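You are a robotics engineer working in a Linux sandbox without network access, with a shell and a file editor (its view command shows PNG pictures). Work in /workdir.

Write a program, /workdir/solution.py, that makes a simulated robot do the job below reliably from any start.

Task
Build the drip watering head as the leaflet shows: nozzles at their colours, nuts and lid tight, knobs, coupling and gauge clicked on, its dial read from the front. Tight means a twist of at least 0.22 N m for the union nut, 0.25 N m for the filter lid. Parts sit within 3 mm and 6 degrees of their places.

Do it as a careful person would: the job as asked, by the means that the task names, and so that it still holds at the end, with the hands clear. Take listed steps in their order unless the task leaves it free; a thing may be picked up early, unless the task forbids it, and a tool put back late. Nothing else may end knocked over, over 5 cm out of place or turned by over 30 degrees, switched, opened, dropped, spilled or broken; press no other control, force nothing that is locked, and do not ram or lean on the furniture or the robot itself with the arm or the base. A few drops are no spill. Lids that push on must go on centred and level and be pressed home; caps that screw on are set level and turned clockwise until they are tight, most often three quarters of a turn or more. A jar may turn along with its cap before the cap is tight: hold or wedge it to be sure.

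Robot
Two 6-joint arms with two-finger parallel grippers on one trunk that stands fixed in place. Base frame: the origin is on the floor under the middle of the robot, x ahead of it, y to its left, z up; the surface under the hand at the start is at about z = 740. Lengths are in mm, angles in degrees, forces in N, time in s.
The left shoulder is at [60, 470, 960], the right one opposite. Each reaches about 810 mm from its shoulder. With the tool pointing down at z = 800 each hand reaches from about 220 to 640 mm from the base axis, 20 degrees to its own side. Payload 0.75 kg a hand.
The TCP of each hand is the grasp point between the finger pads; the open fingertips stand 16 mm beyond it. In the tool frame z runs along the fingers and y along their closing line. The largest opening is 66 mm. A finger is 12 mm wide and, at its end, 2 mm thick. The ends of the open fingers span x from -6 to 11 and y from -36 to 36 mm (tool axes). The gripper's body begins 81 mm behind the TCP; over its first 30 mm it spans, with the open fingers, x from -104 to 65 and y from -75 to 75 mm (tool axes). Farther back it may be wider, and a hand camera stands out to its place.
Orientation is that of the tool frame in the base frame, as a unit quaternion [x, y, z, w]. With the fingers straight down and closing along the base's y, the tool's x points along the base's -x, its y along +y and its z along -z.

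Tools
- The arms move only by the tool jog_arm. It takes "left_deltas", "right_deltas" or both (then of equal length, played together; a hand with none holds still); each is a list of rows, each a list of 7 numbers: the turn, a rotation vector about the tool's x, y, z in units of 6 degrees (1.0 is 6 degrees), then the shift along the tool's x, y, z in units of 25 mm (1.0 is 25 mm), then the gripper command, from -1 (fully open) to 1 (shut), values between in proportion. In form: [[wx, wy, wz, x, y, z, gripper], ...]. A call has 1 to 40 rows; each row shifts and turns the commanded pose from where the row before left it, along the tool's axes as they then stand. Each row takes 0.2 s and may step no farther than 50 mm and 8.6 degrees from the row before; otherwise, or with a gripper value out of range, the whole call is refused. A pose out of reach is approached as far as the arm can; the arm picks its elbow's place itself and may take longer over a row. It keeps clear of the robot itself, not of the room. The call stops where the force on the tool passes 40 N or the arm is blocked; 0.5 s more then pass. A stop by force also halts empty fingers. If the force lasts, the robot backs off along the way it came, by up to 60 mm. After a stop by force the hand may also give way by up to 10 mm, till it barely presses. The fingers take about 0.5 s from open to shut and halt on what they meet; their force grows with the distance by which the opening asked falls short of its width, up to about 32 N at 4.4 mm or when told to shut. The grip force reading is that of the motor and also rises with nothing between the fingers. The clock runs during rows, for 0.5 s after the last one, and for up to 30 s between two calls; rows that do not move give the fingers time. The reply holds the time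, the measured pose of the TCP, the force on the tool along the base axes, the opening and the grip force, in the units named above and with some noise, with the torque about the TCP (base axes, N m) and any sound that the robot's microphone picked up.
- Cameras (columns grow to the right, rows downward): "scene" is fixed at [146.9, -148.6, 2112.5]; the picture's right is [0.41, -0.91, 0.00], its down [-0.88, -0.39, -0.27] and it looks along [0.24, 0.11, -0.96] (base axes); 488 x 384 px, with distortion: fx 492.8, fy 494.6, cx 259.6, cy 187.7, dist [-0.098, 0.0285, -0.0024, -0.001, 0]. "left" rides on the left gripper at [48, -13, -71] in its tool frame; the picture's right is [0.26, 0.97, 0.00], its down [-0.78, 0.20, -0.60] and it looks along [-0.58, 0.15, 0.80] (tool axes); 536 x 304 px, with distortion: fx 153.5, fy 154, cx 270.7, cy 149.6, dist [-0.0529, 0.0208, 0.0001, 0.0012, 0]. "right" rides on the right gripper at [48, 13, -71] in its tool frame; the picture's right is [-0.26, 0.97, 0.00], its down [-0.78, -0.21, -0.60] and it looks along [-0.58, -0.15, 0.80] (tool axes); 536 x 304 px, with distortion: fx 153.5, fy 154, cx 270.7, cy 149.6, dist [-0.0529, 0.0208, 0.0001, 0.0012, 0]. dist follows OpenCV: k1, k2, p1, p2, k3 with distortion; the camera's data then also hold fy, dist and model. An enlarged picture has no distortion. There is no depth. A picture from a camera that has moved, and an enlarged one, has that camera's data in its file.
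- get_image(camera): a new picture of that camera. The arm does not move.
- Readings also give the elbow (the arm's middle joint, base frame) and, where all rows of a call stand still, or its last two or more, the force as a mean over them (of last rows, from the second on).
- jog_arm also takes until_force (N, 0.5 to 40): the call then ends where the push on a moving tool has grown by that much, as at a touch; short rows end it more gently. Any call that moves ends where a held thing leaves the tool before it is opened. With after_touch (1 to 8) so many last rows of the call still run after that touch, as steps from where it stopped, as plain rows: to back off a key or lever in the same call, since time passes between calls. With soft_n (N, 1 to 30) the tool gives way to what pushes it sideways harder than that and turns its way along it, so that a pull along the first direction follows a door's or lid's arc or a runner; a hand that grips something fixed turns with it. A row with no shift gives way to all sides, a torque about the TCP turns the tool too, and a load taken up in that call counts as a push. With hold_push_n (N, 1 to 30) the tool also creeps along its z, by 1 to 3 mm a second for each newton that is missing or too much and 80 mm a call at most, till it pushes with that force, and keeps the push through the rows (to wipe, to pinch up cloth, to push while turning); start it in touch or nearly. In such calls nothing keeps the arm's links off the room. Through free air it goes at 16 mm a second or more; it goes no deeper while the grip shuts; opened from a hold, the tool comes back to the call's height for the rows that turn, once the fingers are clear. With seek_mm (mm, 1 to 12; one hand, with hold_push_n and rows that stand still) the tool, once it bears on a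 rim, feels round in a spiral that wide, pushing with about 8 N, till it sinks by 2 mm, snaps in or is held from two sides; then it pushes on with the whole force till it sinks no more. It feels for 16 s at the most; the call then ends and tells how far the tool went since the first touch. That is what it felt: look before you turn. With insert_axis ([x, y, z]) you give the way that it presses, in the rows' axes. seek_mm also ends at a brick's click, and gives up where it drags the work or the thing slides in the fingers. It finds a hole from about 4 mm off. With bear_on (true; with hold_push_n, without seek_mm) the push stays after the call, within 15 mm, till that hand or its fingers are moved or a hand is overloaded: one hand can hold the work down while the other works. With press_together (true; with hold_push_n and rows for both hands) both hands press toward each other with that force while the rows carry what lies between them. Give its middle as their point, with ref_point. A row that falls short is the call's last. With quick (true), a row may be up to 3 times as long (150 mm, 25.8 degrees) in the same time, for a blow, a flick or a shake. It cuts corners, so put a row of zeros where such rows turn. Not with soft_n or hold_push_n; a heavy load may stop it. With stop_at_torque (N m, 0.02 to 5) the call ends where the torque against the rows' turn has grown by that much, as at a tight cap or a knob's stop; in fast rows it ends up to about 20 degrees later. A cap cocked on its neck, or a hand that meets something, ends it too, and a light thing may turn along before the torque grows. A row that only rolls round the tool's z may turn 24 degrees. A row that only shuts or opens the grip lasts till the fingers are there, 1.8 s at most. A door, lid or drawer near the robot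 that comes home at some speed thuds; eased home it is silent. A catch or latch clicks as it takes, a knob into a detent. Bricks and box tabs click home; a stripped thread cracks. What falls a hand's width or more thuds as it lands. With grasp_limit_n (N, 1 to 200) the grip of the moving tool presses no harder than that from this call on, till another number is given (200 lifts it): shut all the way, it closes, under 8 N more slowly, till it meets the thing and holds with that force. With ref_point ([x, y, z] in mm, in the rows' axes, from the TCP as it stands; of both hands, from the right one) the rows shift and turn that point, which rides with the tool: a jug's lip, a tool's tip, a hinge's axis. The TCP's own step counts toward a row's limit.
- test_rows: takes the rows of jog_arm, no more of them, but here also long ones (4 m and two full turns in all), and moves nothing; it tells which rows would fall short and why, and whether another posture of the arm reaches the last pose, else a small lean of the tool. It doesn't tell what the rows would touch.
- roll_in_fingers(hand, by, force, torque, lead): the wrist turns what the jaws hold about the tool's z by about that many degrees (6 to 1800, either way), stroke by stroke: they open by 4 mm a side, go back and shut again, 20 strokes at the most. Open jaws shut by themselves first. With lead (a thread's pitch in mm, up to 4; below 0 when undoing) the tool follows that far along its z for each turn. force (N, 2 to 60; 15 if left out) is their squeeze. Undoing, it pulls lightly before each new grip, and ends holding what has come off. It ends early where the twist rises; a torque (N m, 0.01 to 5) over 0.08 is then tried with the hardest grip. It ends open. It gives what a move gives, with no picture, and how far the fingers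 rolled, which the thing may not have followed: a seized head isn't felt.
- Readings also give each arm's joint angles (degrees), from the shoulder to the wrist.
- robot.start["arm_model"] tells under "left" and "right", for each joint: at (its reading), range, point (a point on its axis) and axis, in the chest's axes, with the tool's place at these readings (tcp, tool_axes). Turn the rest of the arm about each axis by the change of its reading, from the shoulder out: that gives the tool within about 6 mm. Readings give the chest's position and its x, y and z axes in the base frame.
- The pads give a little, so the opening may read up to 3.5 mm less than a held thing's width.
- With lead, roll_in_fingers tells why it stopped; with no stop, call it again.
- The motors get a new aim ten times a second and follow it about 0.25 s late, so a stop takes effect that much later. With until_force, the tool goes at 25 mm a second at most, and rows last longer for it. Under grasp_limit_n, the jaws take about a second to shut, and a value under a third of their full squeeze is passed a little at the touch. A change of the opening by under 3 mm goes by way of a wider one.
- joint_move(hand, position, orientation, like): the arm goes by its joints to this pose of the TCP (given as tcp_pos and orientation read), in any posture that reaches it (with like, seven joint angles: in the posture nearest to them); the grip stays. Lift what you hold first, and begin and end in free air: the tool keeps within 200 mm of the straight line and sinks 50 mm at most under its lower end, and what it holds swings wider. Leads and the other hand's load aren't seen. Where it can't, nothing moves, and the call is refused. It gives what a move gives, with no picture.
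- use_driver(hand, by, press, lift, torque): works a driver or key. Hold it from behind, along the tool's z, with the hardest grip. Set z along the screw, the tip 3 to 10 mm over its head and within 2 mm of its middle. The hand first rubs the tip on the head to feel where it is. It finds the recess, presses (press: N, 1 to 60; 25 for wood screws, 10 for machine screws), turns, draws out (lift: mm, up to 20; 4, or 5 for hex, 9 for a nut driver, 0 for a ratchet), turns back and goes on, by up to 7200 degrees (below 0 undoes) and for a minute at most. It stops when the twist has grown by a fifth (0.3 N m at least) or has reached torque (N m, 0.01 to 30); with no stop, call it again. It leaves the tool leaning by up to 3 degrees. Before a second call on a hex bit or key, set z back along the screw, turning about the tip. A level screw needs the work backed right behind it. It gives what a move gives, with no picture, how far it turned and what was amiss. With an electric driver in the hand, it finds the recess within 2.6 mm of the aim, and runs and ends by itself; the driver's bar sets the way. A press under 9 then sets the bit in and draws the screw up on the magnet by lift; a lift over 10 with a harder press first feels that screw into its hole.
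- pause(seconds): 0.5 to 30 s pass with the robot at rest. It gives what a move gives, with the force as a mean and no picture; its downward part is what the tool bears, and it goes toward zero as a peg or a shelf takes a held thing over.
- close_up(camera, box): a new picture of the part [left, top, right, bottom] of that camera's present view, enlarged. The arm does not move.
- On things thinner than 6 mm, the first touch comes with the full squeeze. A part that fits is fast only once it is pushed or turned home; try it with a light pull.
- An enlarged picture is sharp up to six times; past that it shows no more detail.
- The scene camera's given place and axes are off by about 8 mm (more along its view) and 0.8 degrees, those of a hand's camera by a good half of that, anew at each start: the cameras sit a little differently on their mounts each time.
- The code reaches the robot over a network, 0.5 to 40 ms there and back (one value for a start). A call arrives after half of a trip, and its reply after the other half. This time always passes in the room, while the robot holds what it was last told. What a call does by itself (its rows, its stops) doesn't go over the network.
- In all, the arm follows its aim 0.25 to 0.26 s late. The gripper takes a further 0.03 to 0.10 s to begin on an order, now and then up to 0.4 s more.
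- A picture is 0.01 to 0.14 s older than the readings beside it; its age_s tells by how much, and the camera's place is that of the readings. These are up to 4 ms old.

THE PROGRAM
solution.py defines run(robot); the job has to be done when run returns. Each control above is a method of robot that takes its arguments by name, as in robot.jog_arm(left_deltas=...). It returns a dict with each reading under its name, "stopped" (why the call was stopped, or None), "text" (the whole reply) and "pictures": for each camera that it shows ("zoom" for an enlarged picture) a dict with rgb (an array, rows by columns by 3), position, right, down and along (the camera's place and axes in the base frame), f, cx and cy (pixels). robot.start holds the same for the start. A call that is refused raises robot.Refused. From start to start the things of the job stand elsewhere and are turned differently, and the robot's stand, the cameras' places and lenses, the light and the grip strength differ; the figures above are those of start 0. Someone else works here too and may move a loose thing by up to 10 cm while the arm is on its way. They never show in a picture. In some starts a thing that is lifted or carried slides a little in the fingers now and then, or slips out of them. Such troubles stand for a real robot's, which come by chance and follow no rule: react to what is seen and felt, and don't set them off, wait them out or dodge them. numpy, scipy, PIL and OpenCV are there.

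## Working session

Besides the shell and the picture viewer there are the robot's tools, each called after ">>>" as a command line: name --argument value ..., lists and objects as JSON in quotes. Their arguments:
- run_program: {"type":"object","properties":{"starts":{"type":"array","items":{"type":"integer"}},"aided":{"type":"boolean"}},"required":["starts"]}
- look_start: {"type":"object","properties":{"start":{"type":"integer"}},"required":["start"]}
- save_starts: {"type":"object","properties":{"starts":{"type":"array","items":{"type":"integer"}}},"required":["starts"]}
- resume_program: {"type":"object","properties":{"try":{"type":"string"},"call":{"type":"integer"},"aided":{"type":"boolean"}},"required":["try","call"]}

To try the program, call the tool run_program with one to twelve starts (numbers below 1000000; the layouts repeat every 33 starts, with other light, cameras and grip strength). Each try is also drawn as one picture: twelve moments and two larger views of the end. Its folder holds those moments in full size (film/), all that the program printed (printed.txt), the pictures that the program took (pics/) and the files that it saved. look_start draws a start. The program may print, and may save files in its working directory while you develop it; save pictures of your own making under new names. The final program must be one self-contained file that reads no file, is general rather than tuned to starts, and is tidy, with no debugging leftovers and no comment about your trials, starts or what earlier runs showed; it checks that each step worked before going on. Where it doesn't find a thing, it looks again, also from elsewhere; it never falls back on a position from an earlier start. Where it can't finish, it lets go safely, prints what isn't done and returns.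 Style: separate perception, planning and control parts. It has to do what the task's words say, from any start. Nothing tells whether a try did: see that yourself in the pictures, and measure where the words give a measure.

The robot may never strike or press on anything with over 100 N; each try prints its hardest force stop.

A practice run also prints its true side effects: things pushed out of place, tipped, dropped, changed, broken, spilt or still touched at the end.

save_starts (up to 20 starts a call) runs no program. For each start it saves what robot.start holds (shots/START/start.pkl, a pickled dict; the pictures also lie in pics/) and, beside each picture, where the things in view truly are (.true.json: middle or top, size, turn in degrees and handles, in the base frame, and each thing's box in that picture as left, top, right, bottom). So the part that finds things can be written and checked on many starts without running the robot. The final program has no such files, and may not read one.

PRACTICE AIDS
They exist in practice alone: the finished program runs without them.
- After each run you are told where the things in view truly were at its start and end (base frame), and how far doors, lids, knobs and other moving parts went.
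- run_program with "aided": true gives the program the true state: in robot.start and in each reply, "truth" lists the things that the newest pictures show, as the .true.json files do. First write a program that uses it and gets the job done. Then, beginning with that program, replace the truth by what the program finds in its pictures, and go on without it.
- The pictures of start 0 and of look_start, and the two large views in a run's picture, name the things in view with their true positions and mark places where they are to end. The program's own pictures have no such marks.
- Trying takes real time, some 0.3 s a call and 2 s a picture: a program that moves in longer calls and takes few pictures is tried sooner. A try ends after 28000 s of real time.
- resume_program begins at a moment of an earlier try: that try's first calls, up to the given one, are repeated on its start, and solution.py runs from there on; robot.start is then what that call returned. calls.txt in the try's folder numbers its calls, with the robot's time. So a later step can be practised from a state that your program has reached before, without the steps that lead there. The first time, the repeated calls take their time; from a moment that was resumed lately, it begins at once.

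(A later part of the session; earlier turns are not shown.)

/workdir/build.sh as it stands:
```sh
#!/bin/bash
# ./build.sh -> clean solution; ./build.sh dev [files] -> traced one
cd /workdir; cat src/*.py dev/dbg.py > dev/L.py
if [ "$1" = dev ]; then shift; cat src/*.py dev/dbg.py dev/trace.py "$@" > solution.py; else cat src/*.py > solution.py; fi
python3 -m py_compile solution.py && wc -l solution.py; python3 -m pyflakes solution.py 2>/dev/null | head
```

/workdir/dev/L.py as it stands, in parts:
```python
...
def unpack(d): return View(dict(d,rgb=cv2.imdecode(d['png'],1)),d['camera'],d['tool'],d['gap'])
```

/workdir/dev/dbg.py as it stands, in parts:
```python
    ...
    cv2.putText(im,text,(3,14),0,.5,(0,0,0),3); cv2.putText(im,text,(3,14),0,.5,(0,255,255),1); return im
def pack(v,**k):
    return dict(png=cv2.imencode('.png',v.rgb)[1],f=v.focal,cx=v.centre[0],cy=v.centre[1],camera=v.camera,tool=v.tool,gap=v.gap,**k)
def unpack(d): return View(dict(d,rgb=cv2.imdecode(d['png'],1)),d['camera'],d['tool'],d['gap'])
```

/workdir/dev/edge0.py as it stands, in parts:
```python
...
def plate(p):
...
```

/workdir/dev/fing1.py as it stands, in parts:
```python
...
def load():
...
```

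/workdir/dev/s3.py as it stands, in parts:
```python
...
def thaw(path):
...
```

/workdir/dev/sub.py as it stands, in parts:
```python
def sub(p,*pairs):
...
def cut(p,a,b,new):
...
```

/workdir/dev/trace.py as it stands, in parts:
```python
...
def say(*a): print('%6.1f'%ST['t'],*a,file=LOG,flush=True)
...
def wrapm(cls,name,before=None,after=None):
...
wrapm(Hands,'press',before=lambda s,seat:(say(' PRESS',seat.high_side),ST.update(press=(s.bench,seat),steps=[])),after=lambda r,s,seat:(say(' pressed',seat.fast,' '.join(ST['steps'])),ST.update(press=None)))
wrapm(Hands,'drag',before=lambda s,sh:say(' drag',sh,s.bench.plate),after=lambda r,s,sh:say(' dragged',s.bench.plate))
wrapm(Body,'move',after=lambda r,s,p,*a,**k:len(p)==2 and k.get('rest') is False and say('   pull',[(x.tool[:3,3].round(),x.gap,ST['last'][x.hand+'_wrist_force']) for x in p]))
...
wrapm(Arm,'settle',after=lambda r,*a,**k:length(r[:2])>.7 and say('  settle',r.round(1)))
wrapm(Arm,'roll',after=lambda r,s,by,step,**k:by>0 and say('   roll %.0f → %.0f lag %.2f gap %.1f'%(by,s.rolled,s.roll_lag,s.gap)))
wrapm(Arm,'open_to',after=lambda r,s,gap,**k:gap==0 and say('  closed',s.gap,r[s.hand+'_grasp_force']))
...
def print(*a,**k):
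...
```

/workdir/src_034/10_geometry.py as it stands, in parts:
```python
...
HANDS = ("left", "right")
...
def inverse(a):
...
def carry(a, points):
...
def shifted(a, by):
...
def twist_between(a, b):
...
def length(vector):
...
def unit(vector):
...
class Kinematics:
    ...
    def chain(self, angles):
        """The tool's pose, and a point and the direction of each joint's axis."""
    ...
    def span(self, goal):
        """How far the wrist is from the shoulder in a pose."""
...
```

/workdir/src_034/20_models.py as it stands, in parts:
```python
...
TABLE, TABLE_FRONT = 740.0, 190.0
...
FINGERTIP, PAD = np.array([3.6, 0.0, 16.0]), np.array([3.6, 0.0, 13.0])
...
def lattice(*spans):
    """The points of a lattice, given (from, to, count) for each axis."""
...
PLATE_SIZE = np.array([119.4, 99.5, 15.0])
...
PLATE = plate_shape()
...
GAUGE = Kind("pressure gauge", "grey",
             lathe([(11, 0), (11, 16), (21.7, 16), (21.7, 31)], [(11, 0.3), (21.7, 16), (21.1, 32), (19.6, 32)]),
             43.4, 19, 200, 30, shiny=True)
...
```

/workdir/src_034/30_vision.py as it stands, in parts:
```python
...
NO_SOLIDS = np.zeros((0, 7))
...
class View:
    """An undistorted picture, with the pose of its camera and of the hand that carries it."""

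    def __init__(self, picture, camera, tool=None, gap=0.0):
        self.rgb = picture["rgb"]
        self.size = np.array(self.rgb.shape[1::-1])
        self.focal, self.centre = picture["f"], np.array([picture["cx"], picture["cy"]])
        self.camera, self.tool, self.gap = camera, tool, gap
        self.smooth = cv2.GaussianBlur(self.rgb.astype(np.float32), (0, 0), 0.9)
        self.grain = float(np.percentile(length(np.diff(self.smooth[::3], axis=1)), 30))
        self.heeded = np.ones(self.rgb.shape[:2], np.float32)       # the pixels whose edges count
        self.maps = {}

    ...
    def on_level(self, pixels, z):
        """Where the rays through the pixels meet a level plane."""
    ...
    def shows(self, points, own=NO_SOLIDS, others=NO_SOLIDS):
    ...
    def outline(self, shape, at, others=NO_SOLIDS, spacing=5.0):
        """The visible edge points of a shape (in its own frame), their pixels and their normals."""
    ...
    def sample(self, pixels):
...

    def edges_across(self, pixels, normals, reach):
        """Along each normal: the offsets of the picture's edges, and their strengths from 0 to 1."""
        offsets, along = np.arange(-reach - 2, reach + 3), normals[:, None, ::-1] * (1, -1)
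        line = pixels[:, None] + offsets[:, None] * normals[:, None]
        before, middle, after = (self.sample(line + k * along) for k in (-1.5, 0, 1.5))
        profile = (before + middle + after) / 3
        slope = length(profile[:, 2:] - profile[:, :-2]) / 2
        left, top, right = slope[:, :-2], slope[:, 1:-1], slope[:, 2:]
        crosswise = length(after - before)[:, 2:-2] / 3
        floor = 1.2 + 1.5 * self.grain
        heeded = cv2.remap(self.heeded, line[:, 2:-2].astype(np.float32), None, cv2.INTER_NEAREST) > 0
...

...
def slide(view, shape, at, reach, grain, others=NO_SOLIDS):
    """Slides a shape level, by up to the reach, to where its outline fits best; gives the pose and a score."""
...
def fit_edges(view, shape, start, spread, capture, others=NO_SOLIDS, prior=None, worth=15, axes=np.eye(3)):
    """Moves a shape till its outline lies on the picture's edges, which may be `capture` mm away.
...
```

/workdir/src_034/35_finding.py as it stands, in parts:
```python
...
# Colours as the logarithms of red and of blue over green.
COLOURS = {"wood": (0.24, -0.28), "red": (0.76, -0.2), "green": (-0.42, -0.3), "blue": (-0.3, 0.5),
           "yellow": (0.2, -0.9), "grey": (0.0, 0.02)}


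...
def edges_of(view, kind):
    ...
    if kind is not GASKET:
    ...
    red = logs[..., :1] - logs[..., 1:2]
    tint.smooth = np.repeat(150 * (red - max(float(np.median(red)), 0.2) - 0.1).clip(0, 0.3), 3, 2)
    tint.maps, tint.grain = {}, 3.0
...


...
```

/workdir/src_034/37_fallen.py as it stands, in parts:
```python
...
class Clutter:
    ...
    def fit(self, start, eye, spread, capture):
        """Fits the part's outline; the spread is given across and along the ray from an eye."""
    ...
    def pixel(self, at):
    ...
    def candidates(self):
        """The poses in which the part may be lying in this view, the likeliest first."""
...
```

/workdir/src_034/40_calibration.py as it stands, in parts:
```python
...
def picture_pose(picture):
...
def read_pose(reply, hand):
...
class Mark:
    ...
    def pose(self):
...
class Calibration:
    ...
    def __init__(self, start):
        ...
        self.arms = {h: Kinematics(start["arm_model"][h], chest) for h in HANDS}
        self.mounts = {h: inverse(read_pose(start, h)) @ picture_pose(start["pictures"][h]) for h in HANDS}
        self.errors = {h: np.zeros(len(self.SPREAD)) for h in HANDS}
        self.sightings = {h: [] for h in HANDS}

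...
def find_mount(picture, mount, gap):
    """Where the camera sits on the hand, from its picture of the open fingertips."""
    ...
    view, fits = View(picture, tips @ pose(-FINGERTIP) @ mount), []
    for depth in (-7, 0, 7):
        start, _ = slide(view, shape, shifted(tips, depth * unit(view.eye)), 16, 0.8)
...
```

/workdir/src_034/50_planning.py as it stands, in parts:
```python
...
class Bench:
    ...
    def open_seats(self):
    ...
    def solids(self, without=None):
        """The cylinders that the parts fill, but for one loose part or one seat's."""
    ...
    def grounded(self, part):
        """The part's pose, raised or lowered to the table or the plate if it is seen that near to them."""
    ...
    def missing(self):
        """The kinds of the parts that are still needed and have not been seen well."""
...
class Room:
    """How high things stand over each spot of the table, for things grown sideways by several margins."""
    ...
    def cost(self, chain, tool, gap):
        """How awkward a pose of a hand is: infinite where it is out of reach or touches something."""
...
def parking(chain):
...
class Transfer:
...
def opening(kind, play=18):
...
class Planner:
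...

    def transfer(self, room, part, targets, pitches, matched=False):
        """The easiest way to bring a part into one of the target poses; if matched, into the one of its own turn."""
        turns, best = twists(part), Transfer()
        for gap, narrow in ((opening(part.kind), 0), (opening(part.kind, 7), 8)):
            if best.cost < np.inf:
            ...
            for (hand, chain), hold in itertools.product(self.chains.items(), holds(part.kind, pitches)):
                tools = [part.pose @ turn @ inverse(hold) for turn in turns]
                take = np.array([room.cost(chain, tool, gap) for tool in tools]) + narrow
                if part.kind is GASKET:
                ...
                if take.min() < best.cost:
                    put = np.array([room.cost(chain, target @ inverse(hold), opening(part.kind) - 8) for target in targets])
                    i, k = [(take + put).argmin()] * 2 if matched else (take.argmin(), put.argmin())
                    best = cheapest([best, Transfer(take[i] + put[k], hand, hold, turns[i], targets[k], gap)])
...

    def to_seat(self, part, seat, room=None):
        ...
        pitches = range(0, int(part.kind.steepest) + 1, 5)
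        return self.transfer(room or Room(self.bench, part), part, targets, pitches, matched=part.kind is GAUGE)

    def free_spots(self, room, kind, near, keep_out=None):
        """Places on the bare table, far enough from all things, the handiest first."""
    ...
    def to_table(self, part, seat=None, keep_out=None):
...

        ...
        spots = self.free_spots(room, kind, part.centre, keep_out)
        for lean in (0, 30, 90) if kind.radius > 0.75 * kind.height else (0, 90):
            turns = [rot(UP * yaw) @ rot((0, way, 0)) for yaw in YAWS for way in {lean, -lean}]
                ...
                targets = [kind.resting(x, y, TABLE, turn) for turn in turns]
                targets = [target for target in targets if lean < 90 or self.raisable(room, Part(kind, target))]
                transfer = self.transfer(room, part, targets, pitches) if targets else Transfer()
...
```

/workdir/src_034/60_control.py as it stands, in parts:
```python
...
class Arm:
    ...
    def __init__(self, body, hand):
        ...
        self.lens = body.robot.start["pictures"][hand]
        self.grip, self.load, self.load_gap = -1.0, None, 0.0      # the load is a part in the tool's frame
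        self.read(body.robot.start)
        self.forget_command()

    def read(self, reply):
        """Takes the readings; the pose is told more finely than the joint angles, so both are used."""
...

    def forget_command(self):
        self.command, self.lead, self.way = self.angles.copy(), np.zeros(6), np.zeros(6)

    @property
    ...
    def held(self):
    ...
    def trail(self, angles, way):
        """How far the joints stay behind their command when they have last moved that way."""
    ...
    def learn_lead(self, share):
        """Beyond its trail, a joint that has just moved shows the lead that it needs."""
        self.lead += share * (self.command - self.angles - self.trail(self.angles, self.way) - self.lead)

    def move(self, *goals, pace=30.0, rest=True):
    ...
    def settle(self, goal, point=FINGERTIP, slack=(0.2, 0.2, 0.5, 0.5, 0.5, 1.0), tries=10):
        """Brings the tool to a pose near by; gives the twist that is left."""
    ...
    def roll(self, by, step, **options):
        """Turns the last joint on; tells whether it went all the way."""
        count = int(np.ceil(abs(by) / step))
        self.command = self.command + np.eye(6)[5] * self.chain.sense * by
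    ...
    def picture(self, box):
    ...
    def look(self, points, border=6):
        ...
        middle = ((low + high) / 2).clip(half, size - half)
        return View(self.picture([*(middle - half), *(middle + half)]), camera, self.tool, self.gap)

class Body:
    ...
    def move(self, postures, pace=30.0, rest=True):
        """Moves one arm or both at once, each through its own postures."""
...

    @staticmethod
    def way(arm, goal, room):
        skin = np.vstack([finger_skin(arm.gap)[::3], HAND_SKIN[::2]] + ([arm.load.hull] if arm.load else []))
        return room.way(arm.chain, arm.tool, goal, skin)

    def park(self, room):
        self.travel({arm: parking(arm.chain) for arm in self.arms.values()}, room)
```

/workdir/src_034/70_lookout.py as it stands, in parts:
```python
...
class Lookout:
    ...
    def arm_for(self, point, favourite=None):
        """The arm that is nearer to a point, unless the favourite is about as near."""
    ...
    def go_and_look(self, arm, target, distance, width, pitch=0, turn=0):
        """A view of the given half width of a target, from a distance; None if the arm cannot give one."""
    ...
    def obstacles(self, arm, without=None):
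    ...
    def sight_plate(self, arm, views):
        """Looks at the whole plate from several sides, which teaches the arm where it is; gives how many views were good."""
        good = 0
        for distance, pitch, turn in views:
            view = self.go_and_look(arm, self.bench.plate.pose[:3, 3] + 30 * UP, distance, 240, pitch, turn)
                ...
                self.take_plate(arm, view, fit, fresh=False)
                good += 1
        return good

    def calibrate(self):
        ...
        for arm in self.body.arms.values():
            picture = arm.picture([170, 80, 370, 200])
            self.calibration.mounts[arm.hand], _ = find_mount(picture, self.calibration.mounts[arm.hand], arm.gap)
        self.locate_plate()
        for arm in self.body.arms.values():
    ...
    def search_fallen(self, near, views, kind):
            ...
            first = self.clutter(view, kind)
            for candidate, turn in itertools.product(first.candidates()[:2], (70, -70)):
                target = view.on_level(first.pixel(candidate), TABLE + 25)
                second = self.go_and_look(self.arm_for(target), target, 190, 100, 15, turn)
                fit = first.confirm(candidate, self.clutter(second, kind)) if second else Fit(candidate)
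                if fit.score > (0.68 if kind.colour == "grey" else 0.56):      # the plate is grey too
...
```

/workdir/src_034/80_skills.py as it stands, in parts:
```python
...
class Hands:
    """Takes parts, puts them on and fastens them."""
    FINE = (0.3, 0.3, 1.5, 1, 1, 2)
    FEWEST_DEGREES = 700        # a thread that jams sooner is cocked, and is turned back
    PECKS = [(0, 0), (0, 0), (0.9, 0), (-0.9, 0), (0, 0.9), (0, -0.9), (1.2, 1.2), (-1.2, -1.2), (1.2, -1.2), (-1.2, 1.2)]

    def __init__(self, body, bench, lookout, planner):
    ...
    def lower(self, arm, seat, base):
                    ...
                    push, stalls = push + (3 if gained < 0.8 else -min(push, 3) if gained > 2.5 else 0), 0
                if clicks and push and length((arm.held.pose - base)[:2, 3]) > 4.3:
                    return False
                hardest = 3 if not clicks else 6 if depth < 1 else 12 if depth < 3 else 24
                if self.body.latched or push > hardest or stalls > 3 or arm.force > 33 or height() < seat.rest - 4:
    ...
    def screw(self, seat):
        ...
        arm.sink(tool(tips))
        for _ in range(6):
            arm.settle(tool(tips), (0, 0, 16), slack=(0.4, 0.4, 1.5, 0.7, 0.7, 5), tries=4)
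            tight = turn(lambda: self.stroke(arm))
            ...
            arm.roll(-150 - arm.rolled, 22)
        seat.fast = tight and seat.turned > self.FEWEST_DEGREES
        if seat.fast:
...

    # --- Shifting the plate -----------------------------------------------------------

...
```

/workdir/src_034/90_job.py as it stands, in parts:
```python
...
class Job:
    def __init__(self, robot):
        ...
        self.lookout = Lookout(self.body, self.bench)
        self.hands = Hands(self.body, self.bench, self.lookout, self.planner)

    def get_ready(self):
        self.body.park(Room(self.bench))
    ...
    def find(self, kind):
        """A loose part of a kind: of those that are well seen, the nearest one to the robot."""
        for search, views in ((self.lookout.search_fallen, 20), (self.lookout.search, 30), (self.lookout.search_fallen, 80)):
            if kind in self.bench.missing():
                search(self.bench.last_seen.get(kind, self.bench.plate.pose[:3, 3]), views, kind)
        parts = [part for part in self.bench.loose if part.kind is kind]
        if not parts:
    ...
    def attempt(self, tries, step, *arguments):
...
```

```bash
cd /workdir && cp -r src src_035 && python3 - <<'EOF'
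exec(open('dev/sub.py').read())
# --- resync after stops
sub('src/60_control.py',
'''        self.grip, self.load, self.load_gap = -1.0, None, 0.0      # the load is a part in the tool's frame
        self.read(body.robot.start)
        self.forget_command()
''','''        self.grip, self.load, self.load_gap = -1.0, None, 0.0      # the load is a part in the tool's frame
        self.gains = np.ones(3)         # the white balance of its camera
        self.read(body.robot.start)
        self.forget_command(adrift=False)
''',
'''    def forget_command(self):
        self.command, self.lead, self.way = self.angles.copy(), np.zeros(6), np.zeros(6)
''','''    def forget_command(self, adrift=True):
        """After a stop the command is only known to lie near the readings."""
        self.command, self.lead, self.way, self.adrift = self.angles.copy(), np.zeros(6), np.zeros(6), adrift
''',
'''        """Beyond its trail, a joint that has just moved shows the lead that it needs."""
        self.lead += share * (self.command - self.angles - self.trail(self.angles, self.way) - self.lead)
''','''        """Beyond its trail, a joint that has just moved shows the lead that it needs, or after a stop where its command is."""
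        excess = self.command - self.angles - self.trail(self.angles, self.way) - self.lead
        if self.adrift:
            self.command, self.adrift = self.command - excess, False
        else:
            self.lead += share * excess
''',
'''        return View(self.picture([*(middle - half), *(middle + half)]), camera, self.tool, self.gap)''',
'''        return View(self.picture([*(middle - half), *(middle + half)]), camera, self.tool, self.gap, self.gains)''')
cut('src/80_skills.py','''        for _ in range(6):
            arm.settle(tool(tips)''','''        seat.fast = tight and''','''        stiff = tight = False
        for _ in range(9):
            arm.settle(tool(tips), (0, 0, 16), slack=(0.4, 0.4, 1.5, 0.7, 0.7, 5), tries=4)
            tight = stiff and turn(lambda: self.tighten(arm))
            if tight:
                break
            stiff = not stiff and turn(lambda: self.spin(arm, 10 if seat.turned < self.QUICK_DEGREES else 4))
            arm.roll(-150 - arm.rolled, 22)
            arm.learn_lead(0.4)
''')
cut('src/80_skills.py','''    @staticmethod
    def stroke(arm):''','''    # --- Shifting the plate''','''    @staticmethod
    def spin(arm, step):
        """One stroke of the wrist; tells whether the thread grew stiff."""
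        while arm.rolled < 145:
            if not arm.roll(min(150 - arm.rolled, 39 * step), step, stop_at_torque=0.16) or arm.roll_lag > 1.6:
                return True
        return False

    @staticmethod
    def tighten(arm):
        """Turns on in small steps; tells whether that took a firm twist, which shows in how far the wrist lags."""
        twists = [0]
        while len(twists) < 17 and twists[-1] < 0.6:
            arm.roll(2, 2)
            twists.append(arm.roll_lag * arm.STIFFNESS[5])
        return max(twists) > 0.36 and twists[-1] > 0.21

''')
sub('src/80_skills.py',
'''    FEWEST_DEGREES = 700        # a thread that jams sooner is cocked, and is turned back
''','''    FEWEST_DEGREES = 700        # a thread that jams sooner is cocked, and is turned back
    QUICK_DEGREES = 850         # from here on its end may come within the next stroke
''',
'''                if clicks and push and length((arm.held.pose - base)[:2, 3]) > 4.3:
                    return False
''','''                if clicks and push and length((arm.held.pose - base)[:2, 3]) > 4.3:
                    return self.body.latched or depth > 8
''')
# --- white balance
sub('src/30_vision.py',
'def __init__(self, picture, camera, tool=None, gap=0.0):','def __init__(self, picture, camera, tool=None, gap=0.0, gains=1.0):',
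'cv2.GaussianBlur(self.rgb.astype(np.float32), (0, 0), 0.9)','cv2.GaussianBlur((self.rgb * gains).astype(np.float32), (0, 0), 0.9)')
sub('src/35_finding.py',
'''COLOURS = {"wood": (0.24, -0.28), "red": (0.76, -0.2), "green": (-0.42, -0.3), "blue": (-0.3, 0.5),
           "yellow": (0.2, -0.9), "grey": (0.0, 0.02)}
''','''COLOURS = {"wood": (0.18, -0.22), "red": (0.73, -0.16), "green": (-0.45, -0.26), "blue": (-0.33, 0.54),
           "yellow": (0.17, -0.86), "grey": (-0.03, 0.06)}


def white_balance(view, plate, others):
    """The gains with which a camera shows the plate as grey."""
    points = carry(plate, lattice((-112, 112, 29), (-70, 95, 22), (PLATE_SIZE[2], PLATE_SIZE[2], 1)))
    columns, rows = view.pixels(points[view.shows(points, PLATE.solids(plate), others)]).round().astype(int).T
    colour = np.percentile(view.rgb[rows, columns], 30, axis=0) + 1
    return colour[1] / colour
''',
'max(float(np.median(red)), 0.2)','max(float(np.median(red)), 0.17)')
cut('src/40_calibration.py','''    for depth in (-7, 0, 7):''',None,'''    for depth in np.arange(-20, 17, 2.5):
        start, _ = slide(view, shape, shifted(tips, depth * unit(view.eye)), 16, 0.8)
        fits.append(fit_edges(view, shape, start, [8, 8, 8, 0.4, 0.4, 0.4], 1.5, prior=tips, worth=40))
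    best = max(fits, key=lambda fit: fit.score and fit.score * view.contrast(shape, fit.pose))
    return pose(FINGERTIP) @ inverse(best.pose) @ view.camera, best.score
''')
sub('src/30_vision.py','''    def edges_across(self''','''    def contrast(self, shape, at):
        """How clearly the fainter parts of a shape's outline stand out."""
        _, pixels, normals = self.outline(shape, at)
        return np.percentile(length(self.sample(pixels[None] + 2 * normals) - self.sample(pixels[None] - 2 * normals)), 25)

    def edges_across(self''')
sub('src/70_lookout.py',
'''        good = 0
        for distance, pitch, turn in views:''','''        balances = []
        for distance, pitch, turn in views:''',
'''                good += 1
        return good
''','''                balances.append(white_balance(view, fit.pose, self.obstacles(arm)))
        if len(balances) > 1:
            arm.gains = np.median(balances, axis=0)
        return len(balances)

    def see_mount(self, arm):
        """Finds a camera on its hand; where the fingertips stand out badly, also against other backgrounds."""
        start, trials = self.body.robot.start, []
        given = inverse(read_pose(start, arm.hand)) @ picture_pose(start["pictures"][arm.hand])
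        for ahead in (0, 80, 160):
            if ahead:
                arm.move(shifted(parking(arm.chain), (ahead, 0, 0)))
            trials.append(find_mount(arm.picture([170, 80, 370, 200]), given, arm.gap))
            if trials[-1][1] > 0.88:
                break
        self.calibration.mounts[arm.hand], _ = max(trials, key=lambda trial: trial[1])
''',
'''            picture = arm.picture([170, 80, 370, 200])
            self.calibration.mounts[arm.hand], _ = find_mount(picture, self.calibration.mounts[arm.hand], arm.gap)
''','''            self.see_mount(arm)
''',
'''            for candidate, turn in itertools.product(first.candidates()[:2], (70, -70)):
                target = view.on_level(first.pixel(candidate), TABLE + 25)
                second = self.go_and_look(self.arm_for(target), target, 190, 100, 15, turn)
''','''            for candidate, side in itertools.product(first.candidates()[:2], (1, -1)):
                target = view.on_level(first.pixel(candidate), TABLE + 25)
                seconds = (self.go_and_look(self.arm_for(target), target, 190, 100, 15, side * turn) for turn in (70, 40, 20))
                second = next(filter(None, seconds), None)
''')
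sub('src/70_lookout.py','''        start, trials = self.body.robot.start, []
        given = inverse(read_pose(start, arm.hand)) @ picture_pose(start["pictures"][arm.hand])
''','''        given, trials = self.calibration.given_mounts[arm.hand], []
''')
sub('src/40_calibration.py','''        self.mounts = {h: inverse(read_pose(start, h)) @ picture_pose(start["pictures"][h]) for h in HANDS}
''','''        self.given_mounts = {h: inverse(read_pose(start, h)) @ picture_pose(start["pictures"][h]) for h in HANDS}
        self.mounts = dict(self.given_mounts)
''')
# --- planning
sub('src/50_planning.py',
'''    def transfer(self, room, part, targets, pitches, matched=False):
        """The easiest way to bring a part into one of the target poses; if matched, into the one of its own turn."""
        turns, best = twists(part), Transfer()
''','''    def transfer(self, room, part, targets, pitches, matched=False, pressed=False):
        """The easiest way to bring a part into one of the target poses; if matched, into the one of its own turn.

        Where it is to be pressed there, the arm should not be stretched.
        """
        turns, best = twists(part), Transfer()
        at = max(part.pose, self.bench.grounded(part), key=lambda at: at[2, 3])
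''',
'''                tools = [part.pose @ turn @ inverse(hold) for turn in turns]
''','''                tools = [at @ turn @ inverse(hold) for turn in turns]
''',
'''                    put = np.array([room.cost(chain, target @ inverse(hold), opening(part.kind) - 8) for target in targets])
''','''                    put = np.array([room.cost(chain, tool, opening(part.kind) - 8) + pressed * (max(0, chain.span(tool) - 555) / 7) ** 2
                                    for tool in targets @ inverse(hold)])
''',
'''        return self.transfer(room or Room(self.bench, part), part, targets, pitches, matched=part.kind is GAUGE)
''','''        return self.transfer(room or Room(self.bench, part), part, targets, pitches,
                             matched=part.kind is GAUGE, pressed=seat.fastening == "click")
''',
'''        for lean in (0, 30, 90) if kind.radius > 0.75 * kind.height else (0, 90):''',
'''        for lean in (0, 30, 90, 180) if kind.radius > 0.75 * kind.height else (0, 90):''',
'''if lean < 90 or self.raisable''','''if lean != 90 or self.raisable''')
sub('src/90_job.py',
'''        self.hands = Hands(self.body, self.bench, self.lookout, self.planner)
''','''        self.hands = Hands(self.body, self.bench, self.lookout, self.planner)
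        self.vain_searches = Counter()
''')
cut('src/90_job.py','''        for search, views in ((self.lookout.search_fallen, 20)''','''        parts = [part for''','''        if kind in self.bench.missing() and self.vain_searches[kind] < 2:
            lost = [(self.lookout.search_fallen, 20)] if kind in self.bench.last_seen else []
            for search, views in lost + [(self.lookout.search, 30), (self.lookout.search_fallen, 80)]:
                if kind in self.bench.missing():
                    search(self.bench.last_seen.get(kind, self.bench.plate.pose[:3, 3]), views, kind)
            self.vain_searches[kind] += kind in self.bench.missing()
''')
EOF
sed -i 's/^def pack(v,\*\*k):/def pack(v,**k):/' dev/dbg.py
python3 - <<'EOF'
exec(open('/workdir/dev/sub.py').read())
sub('/workdir/dev/dbg.py',"gap=v.gap,**k)","gap=v.gap,gains=(v.smooth.mean((0,1))/(v.rgb.mean((0,1))+1e-6)),**k)","d['tool'],d['gap'])","d['tool'],d['gap'],d.get('gains',1.0))")
sub('/workdir/dev/trace.py',"wrapm(Hands,'drag',","wrapm(Lookout,'sight_plate',after=lambda r,s,arm,v:say('gains',arm.hand,arm.gains,r))\nwrapm(Body,'travel',after=lambda r,s,goals,room:[say('  travel off',a.hand,twist_between(g,a.tool).round(1),a.lead.round(1)) for a,g in goals.items() if length((g-a.tool)[:3,3])>9])\nwrapm(Hands,'drag',",
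"say('   roll %.0f → %.0f lag %.2f gap %.1f'%(by,s.rolled,s.roll_lag,s.gap))","say('   roll %.0f → %.1f lag %.2f Tz %.2f gap %.1f'%(by,s.rolled,s.roll_lag,ST['last'][s.hand+'_torque'][2],s.gap))")
EOF
./build.sh dev; sed -n '/def screw/,/def spin/p' src/80_skills.py
```

```text
2627 solution.py
    def screw(self, seat):
        """Turns a nut or a lid clockwise, stroke by stroke, till it is tight; gives the arm that did it."""
        arm, gap = self.body.arms[self.planner.screwing(self.bench.place(seat))], min(66, seat.kind.grip_width + 12)
        tips, plate = seat.home + (9 if seat.kind is LID else -1.5), self.bench.plate.pose

        def tool(z):
            place = carry(plate, (seat.x, seat.y, z + FINGERTIP[2]))
            return pose(place, tool_turn(heading(place - arm.chain.shoulder) + 150))

        def turn(stroke):
            arm.open_to(0, grasp_limit_n=200)
            if abs(arm.gap - seat.kind.grip_width) > 3.5:
                raise Trouble(f"the fingers closed to {arm.gap:.0f} mm on the {seat.kind.name}")
            begin = arm.rolled
            try:
                outcome = stroke()
            finally:
                seat.turned += arm.rolled - begin
            self.body.play({arm: arm.ease()})
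            arm.open_to(gap)
            return outcome

        arm.grip = 1 - gap / 33
        self.travel(arm, tool(seat.rest + 50))
        plate = self.lookout.see_plate(arm, arm.look(around(self.bench.place(seat, 55), 65, 25, 5)), fresh=True)
        arm.move(tool(seat.rest + seat.kind.height + 5), pace=15)
        plate = self.lookout.see_plate(arm, arm.look(around(self.bench.place(seat, 55), 50, 25, 5)))
        arm.settle(tool(seat.rest + seat.kind.height + 3), (0, 0, 16), slack=(0.5, 0.5, 2, 0.7, 0.7, 3), tries=5)
        arm.sink(tool(tips))
        stiff = tight = False
        for _ in range(9):
            arm.settle(tool(tips), (0, 0, 16), slack=(0.4, 0.4, 1.5, 0.7, 0.7, 5), tries=4)
            tight = stiff and turn(lambda: self.tighten(arm))
            if tight:
                break
            stiff = not stiff and turn(lambda: self.spin(arm, 10 if seat.turned < self.QUICK_DEGREES else 4))
            arm.roll(-150 - arm.rolled, 22)
            arm.learn_lead(0.4)
        seat.fast = tight and seat.turned > self.FEWEST_DEGREES
        if seat.fast:
            seat.height = seat.home
        elif tight:
            for _ in range(int(seat.turned / 300) + 2):
                arm.roll(150 - arm.rolled, 22)
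                turn(lambda: arm.roll(-300, 10))
            seat.turned = 0.0
        arm.move(shifted(arm.tool, UP * (seat.height + seat.kind.height + 22 - tips)), pace=10)
        return arm

    @staticmethod
    def spin(arm, step):
```

```bash
cd /workdir && python3 - <<'EOF'
exec(open('dev/sub.py').read())
sub('src/60_control.py',"count = int(np.ceil(abs(by) / step))","count = max(1, int(np.ceil(abs(by) / step)))")
EOF
cat > dev/ex24.py <<'EOF'

def run(robot):
    try:
        job=thaw('/workdir/runs/034_start222/state265.pkl'); job.body.robot=robot; job.vain_searches=Counter(); job.body.calibration.given_mounts=dict(job.body.calibration.mounts)
        for arm in job.body.arms.values(): arm.gains=np.ones(3); arm.adrift=False
        for k in range(2): job.attempt(1,job.fill,job.bench.open_seats[0])
        job.attempt(1,job.finish)
    except BaseException: say(traceback.format_exc()); raise
EOF
./build.sh dev dev/ex24.py
cat > dev/w4.py <<'EOF'
from vv import *
import glob
for d in sorted(glob.glob('runs/03[34]_start*')):
    try: V=pickle.load(open(d+'/views.pkl','rb'))
    except Exception: continue
    P=[v for v in V if v['tag'].startswith('plate')][:8]; out=[]
    for vs in (P[:4],P[4:]):
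        g=np.array([white_balance(unpack(dd),dd['things'][0][0],NO_SOLIDS) for dd in vs]); out.append('%s ±%.3f'%(np.median(g,0)[::2],g.std(0).max()))
    print(d,*out)
EOF
export OMP_NUM_THREADS=1 OPENBLAS_NUM_THREADS=1; python3 dev/w4.py; time python3 dev/m1.py 034_start227 034_start225
```

```text
2635 solution.py
runs/033_start200 [0.96 1.06] ±0.008 [0.97 1.05] ±0.010
runs/033_start201 [0.94 1.09] ±0.012 [0.92 1.1 ] ±0.018
runs/033_start202 [0.97 1.04] ±0.007 [0.95 1.05] ±0.011
runs/033_start203 [0.99 0.99] ±0.007 [1.03 0.97] ±0.006
runs/033_start205 [1.04 1.01] ±0.011 [1. 1.] ±0.013
runs/033_start207 [0.96 1.06] ±0.015 [1.01 1.05] ±0.011
runs/033_start208 [0.97 1.04] ±0.008 [0.99 1.03] ±0.009
runs/033_start209 [0.97 1.02] ±0.005 [0.98 1.02] ±0.013
runs/033_start211 [0.99 1.01] ±0.006 [1. 1.] ±0.015
runs/033_start212 [1.   0.99] ±0.009 [0.99 1.  ] ±0.007
runs/034_start220 [0.96 1.03] ±0.013 [0.98 1.03] ±0.007
runs/034_start221 [0.97 1.03] ±0.010 [1.01 1.01] ±0.008
runs/034_start222 [0.97 1.03] ±0.012 [1.   1.02] ±0.013
runs/034_start223 [0.95 1.09] ±0.011 [0.94 1.1 ] ±0.012
runs/034_start224 [0.98 1.02] ±0.013 [0.96 1.03] ±0.014
runs/034_start225 [0.96 1.02] ±0.010 [1.01 0.96] ±0.009
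runs/034_start226 [0.96 1.04] ±0.007 [1.   1.01] ±0.006
runs/034_start227 [0.97 1.08] ±0.013 [0.89 1.15] ±0.013
runs/034_start228 [0.92 1.09] ±0.018 [1.02 1.05] ±0.014
runs/034_start229 [1.01 1.01] ±0.005 [0.79 1.18] ±0.007
034_start227 left 0.9787234042553191 [ 53.14 -15.   -80.58]
034_start227 right 0.98 [ 51.11  10.21 -71.03]
034_start225 left 0.9902912621359223 [ 49.71 -11.57 -69.4 ]
034_start225 right 0.95 [ 49.96  14.7  -76.06]
real	0m0.861s
user	0m0.817s
sys	0m0.040s
```

>>> resume_program --try "034_start222" --call 265 --aided true

```text
start 222: the program ran to its end; ended at 623 s after 116 calls; force stops 0; side effects: none; picture: runs/036_start222/film.png
truly, at the start (base frame, mm): manifold plate middle [534.0, 49.0, 779.0], turned -87.0 degrees; rubber seal middle [440.0, 400.0, 757.0], turned -90.0 degrees; red nozzle middle [505.0, 330.0, 771.0], turned -90.0 degrees; rubber seal middle [440.0, 330.0, 757.0], turned -90.0 degrees; blue nozzle middle [505.0, 260.0, 771.0], turned -90.0 degrees; rubber seal middle [440.0, 260.0, 757.0], turned -90.0 degrees; yellow nozzle middle [505.0, 400.0, 771.0], turned -90.0 degrees; filter screen middle [336.0, 70.0, 764.0], turned -154.0 degrees; filter gasket middle [455.0, -260.0, 757.0], turned -90.0 degrees; union nut middle [575.0, 405.0, 756.0], turned -90.0 degrees; valve knob middle [643.0, 400.0, 758.0], turned -90.0 degrees; union nut middle [559.0, 347.0, 756.0], turned 180.0 degrees; valve knob middle [643.0, 330.0, 758.0], turned -90.0 degrees; union nut middle [562.0, 281.0, 756.0], turned -44.0 degrees; valve knob middle [625.0, 262.0, 758.0], turned -126.0 degrees; filter lid middle [545.0, -170.0, 763.0], turned -90.0 degrees
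truly, at the end (base frame, mm): manifold plate middle [318.0, 32.0, 779.0], turned -84.0 degrees; rubber seal middle [440.0, 400.0, 757.0], turned -90.0 degrees; red nozzle middle [505.0, 330.0, 771.0], turned -90.0 degrees; rubber seal middle [440.0, 330.0, 757.0], turned -90.0 degrees; blue nozzle middle [505.0, 260.0, 771.0], turned -90.0 degrees; rubber seal middle [440.0, 260.0, 757.0], turned -90.0 degrees; yellow nozzle middle [505.0, 400.0, 771.0], turned -90.0 degrees; filter screen middle [384.0, 39.0, 806.0], turned -147.0 degrees; filter gasket middle [383.0, 40.0, 804.0], turned -53.0 degrees; union nut middle [575.0, 405.0, 756.0], turned -90.0 degrees; valve knob middle [643.0, 400.0, 758.0], turned -90.0 degrees; union nut middle [559.0, 347.0, 756.0], turned 180.0 degrees; valve knob middle [643.0, 330.0, 758.0], turned -90.0 degrees; union nut middle [562.0, 281.0, 756.0], turned -44.0 degrees; valve knob middle [625.0, 262.0, 758.0], turned -126.0 degrees; filter lid middle [383.0, 40.0, 821.0], turned -132.0 degrees
Trouble: the fingers closed to 28 mm on the hose coupling
```

```bash
cd /workdir && cut -c1-200 runs/036_start222/log.txt
```

```text
   0.0 ===== filter lid 0 call 0 real 471
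 429.9   fallen? filter lid [[520, -130, 807]] v1
 436.4   FALLEN 0.92 205 [ 532. -130.  759.] tilt 1 v2
 436.4  approach filter lid [ 532. -130.  759.] right pitch 15 cost 1.1 to [382.  40. 819.]
 441.8   part filter lid 0.95 at [ 529.6 -130.3  745.5] tilt 0 d [-2.9 -0.4  1.1] v3
 443.6   part filter lid 0.95 at [ 529.  -130.   745.2] tilt 0 d [-0.6  0.3 -0.3] v4
 446.4   settle [ 0.5  0.6 -1.9 -0.3  0.2 -0.1]
 448.6   sunk [ 0.4 -0.5  0.2 -0.1  0.1 -0.2]
 450.0   closed 56.4 30.8
 453.2   held 0.91 144 change [ 0.3  0.1 -0.   0.2 -0.1 -0.1] gap 56.4 v5
 453.2  insert 0
 457.6   held 0.94 143 change [-0.1  0.  -0.1  0.1 -0.1 -0. ] gap 56.4 v6
 457.6   plate 0.78 532 d [ 0.1  0.6 -1.4  0.2 -0.4  0.1] fresh v7
 459.7   held 0.91 143 change [-0.  -0.   0.   0.  -0.1 -0. ] gap 56.4 v8
 459.7   plate 0.80 436 d [ 0.2  0.7 -0.8  0.1 -0.4 -0. ]  v9
 465.1   lower False 78.1(1.6,-0.4) 78.1(1.6,-0.5) 78.1(1.3,-0.5)F3/8
 467.5   held 0.89 143 change [ 0.  -0.   0.   0.   0.2 -0. ] gap 56.4 v10
 467.5   plate 0.83 431 d [ 0.7 -0.2 -1.1  0.2 -0.2  0.1]  v11
 477.8   lower True 79.0(0.5,-1.1) 74.9(-0.9,0.6) 74.8(-0.6,0.5) 74.9(-0.8,0.6)F3/17
 481.8   plate 0.80 512 d [ 0.6 -0.  -0.2  0.   0.1  0. ]  v12
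 481.8   SEATED True True 0.96 105 [-0.7 -0.7 -0.4 -0.2 -0.7]  v13
 481.8  screw
 492.2   plate 0.77 474 d [ 0.  -0.9  0.8 -0.1  0.5 -0.2] fresh v14
 493.8   plate 0.74 321 d [-0.3 -0.2  0.4 -0.3 -0.2 -0.2]  v15
 498.6   sunk [ 0.7 -1.7 -0.4 -0.1  0.   0.4]
 502.9   closed 54.8 31.1
 509.6    roll 301 → 149.1 lag 0.56 Tz 0.07 gap 54.8
 520.0   closed 54.8 31.3
 530.7    roll 301 → 149.3 lag 0.69 Tz 0.12 gap 54.8
 539.8   closed 54.8 31.6
 546.5    roll 301 → 149.4 lag 0.55 Tz 0.12 gap 54.8
 555.7   settle [-1.2  0.3  2.4 -0.1  0.6 -0.5]
 557.1   closed 54.8 30.8
 568.6    roll 156 → 3.7 lag 0.24 Tz 0.10 gap 54.8
 573.9    ! jog_arm stopped in row 24 (left hand): the torque grew by the amount asked; the commanded pose is now the measured one []
 573.9    roll 146 → 91.6 lag 0.00 Tz -0.30 gap 54.8
 579.9   closed 54.8 30.8
 580.6    roll 2 → -149.5 lag 2.38 Tz 0.26 gap 54.8
 581.4    roll 2 → -149.2 lag 4.07 Tz 0.52 gap 54.8
 585.5  turned 1145 True
 585.5   plate 0.81 541 d [-0.4 -0.4 -0.1  0.   0.1 -0. ]  v16
 585.5   SEATED True True 0.92 109 [-0.4  0.3 -1.   0.7  0.5]  v17
 585.5 ===== hose coupling -78 call 96 real 721
 585.5  approach hose coupling [ 531. -265.  771.] right pitch 30 cost 6.9 to [373. 117. 789.]
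 596.4   part hose coupling 0.82 at [ 528.1 -261.4  744.6] tilt 0 d [-2.7  3.7 -0.3] v18
 598.4   part hose coupling 0.84 at [ 528.2 -261.6  744.8] tilt 0 d [ 0.1 -0.2  0.2] v19
 603.1   sunk [-1.5 -3.5 -1.6 -0.4  0.4 -0.2]
 604.0   closed 28.0 31.1
 605.0 PRINT Trouble: the fingers closed to 28 mm on the hose coupling
 605.0 RECOVER call 106 
 605.0    right [ 526. -262.  783.] 28.0 v20
 619.5 find_plate 0.86 603 [318.  31. 740.] v21
```

```bash
cd /workdir && ./build.sh dev
```

```text
2627 solution.py
```

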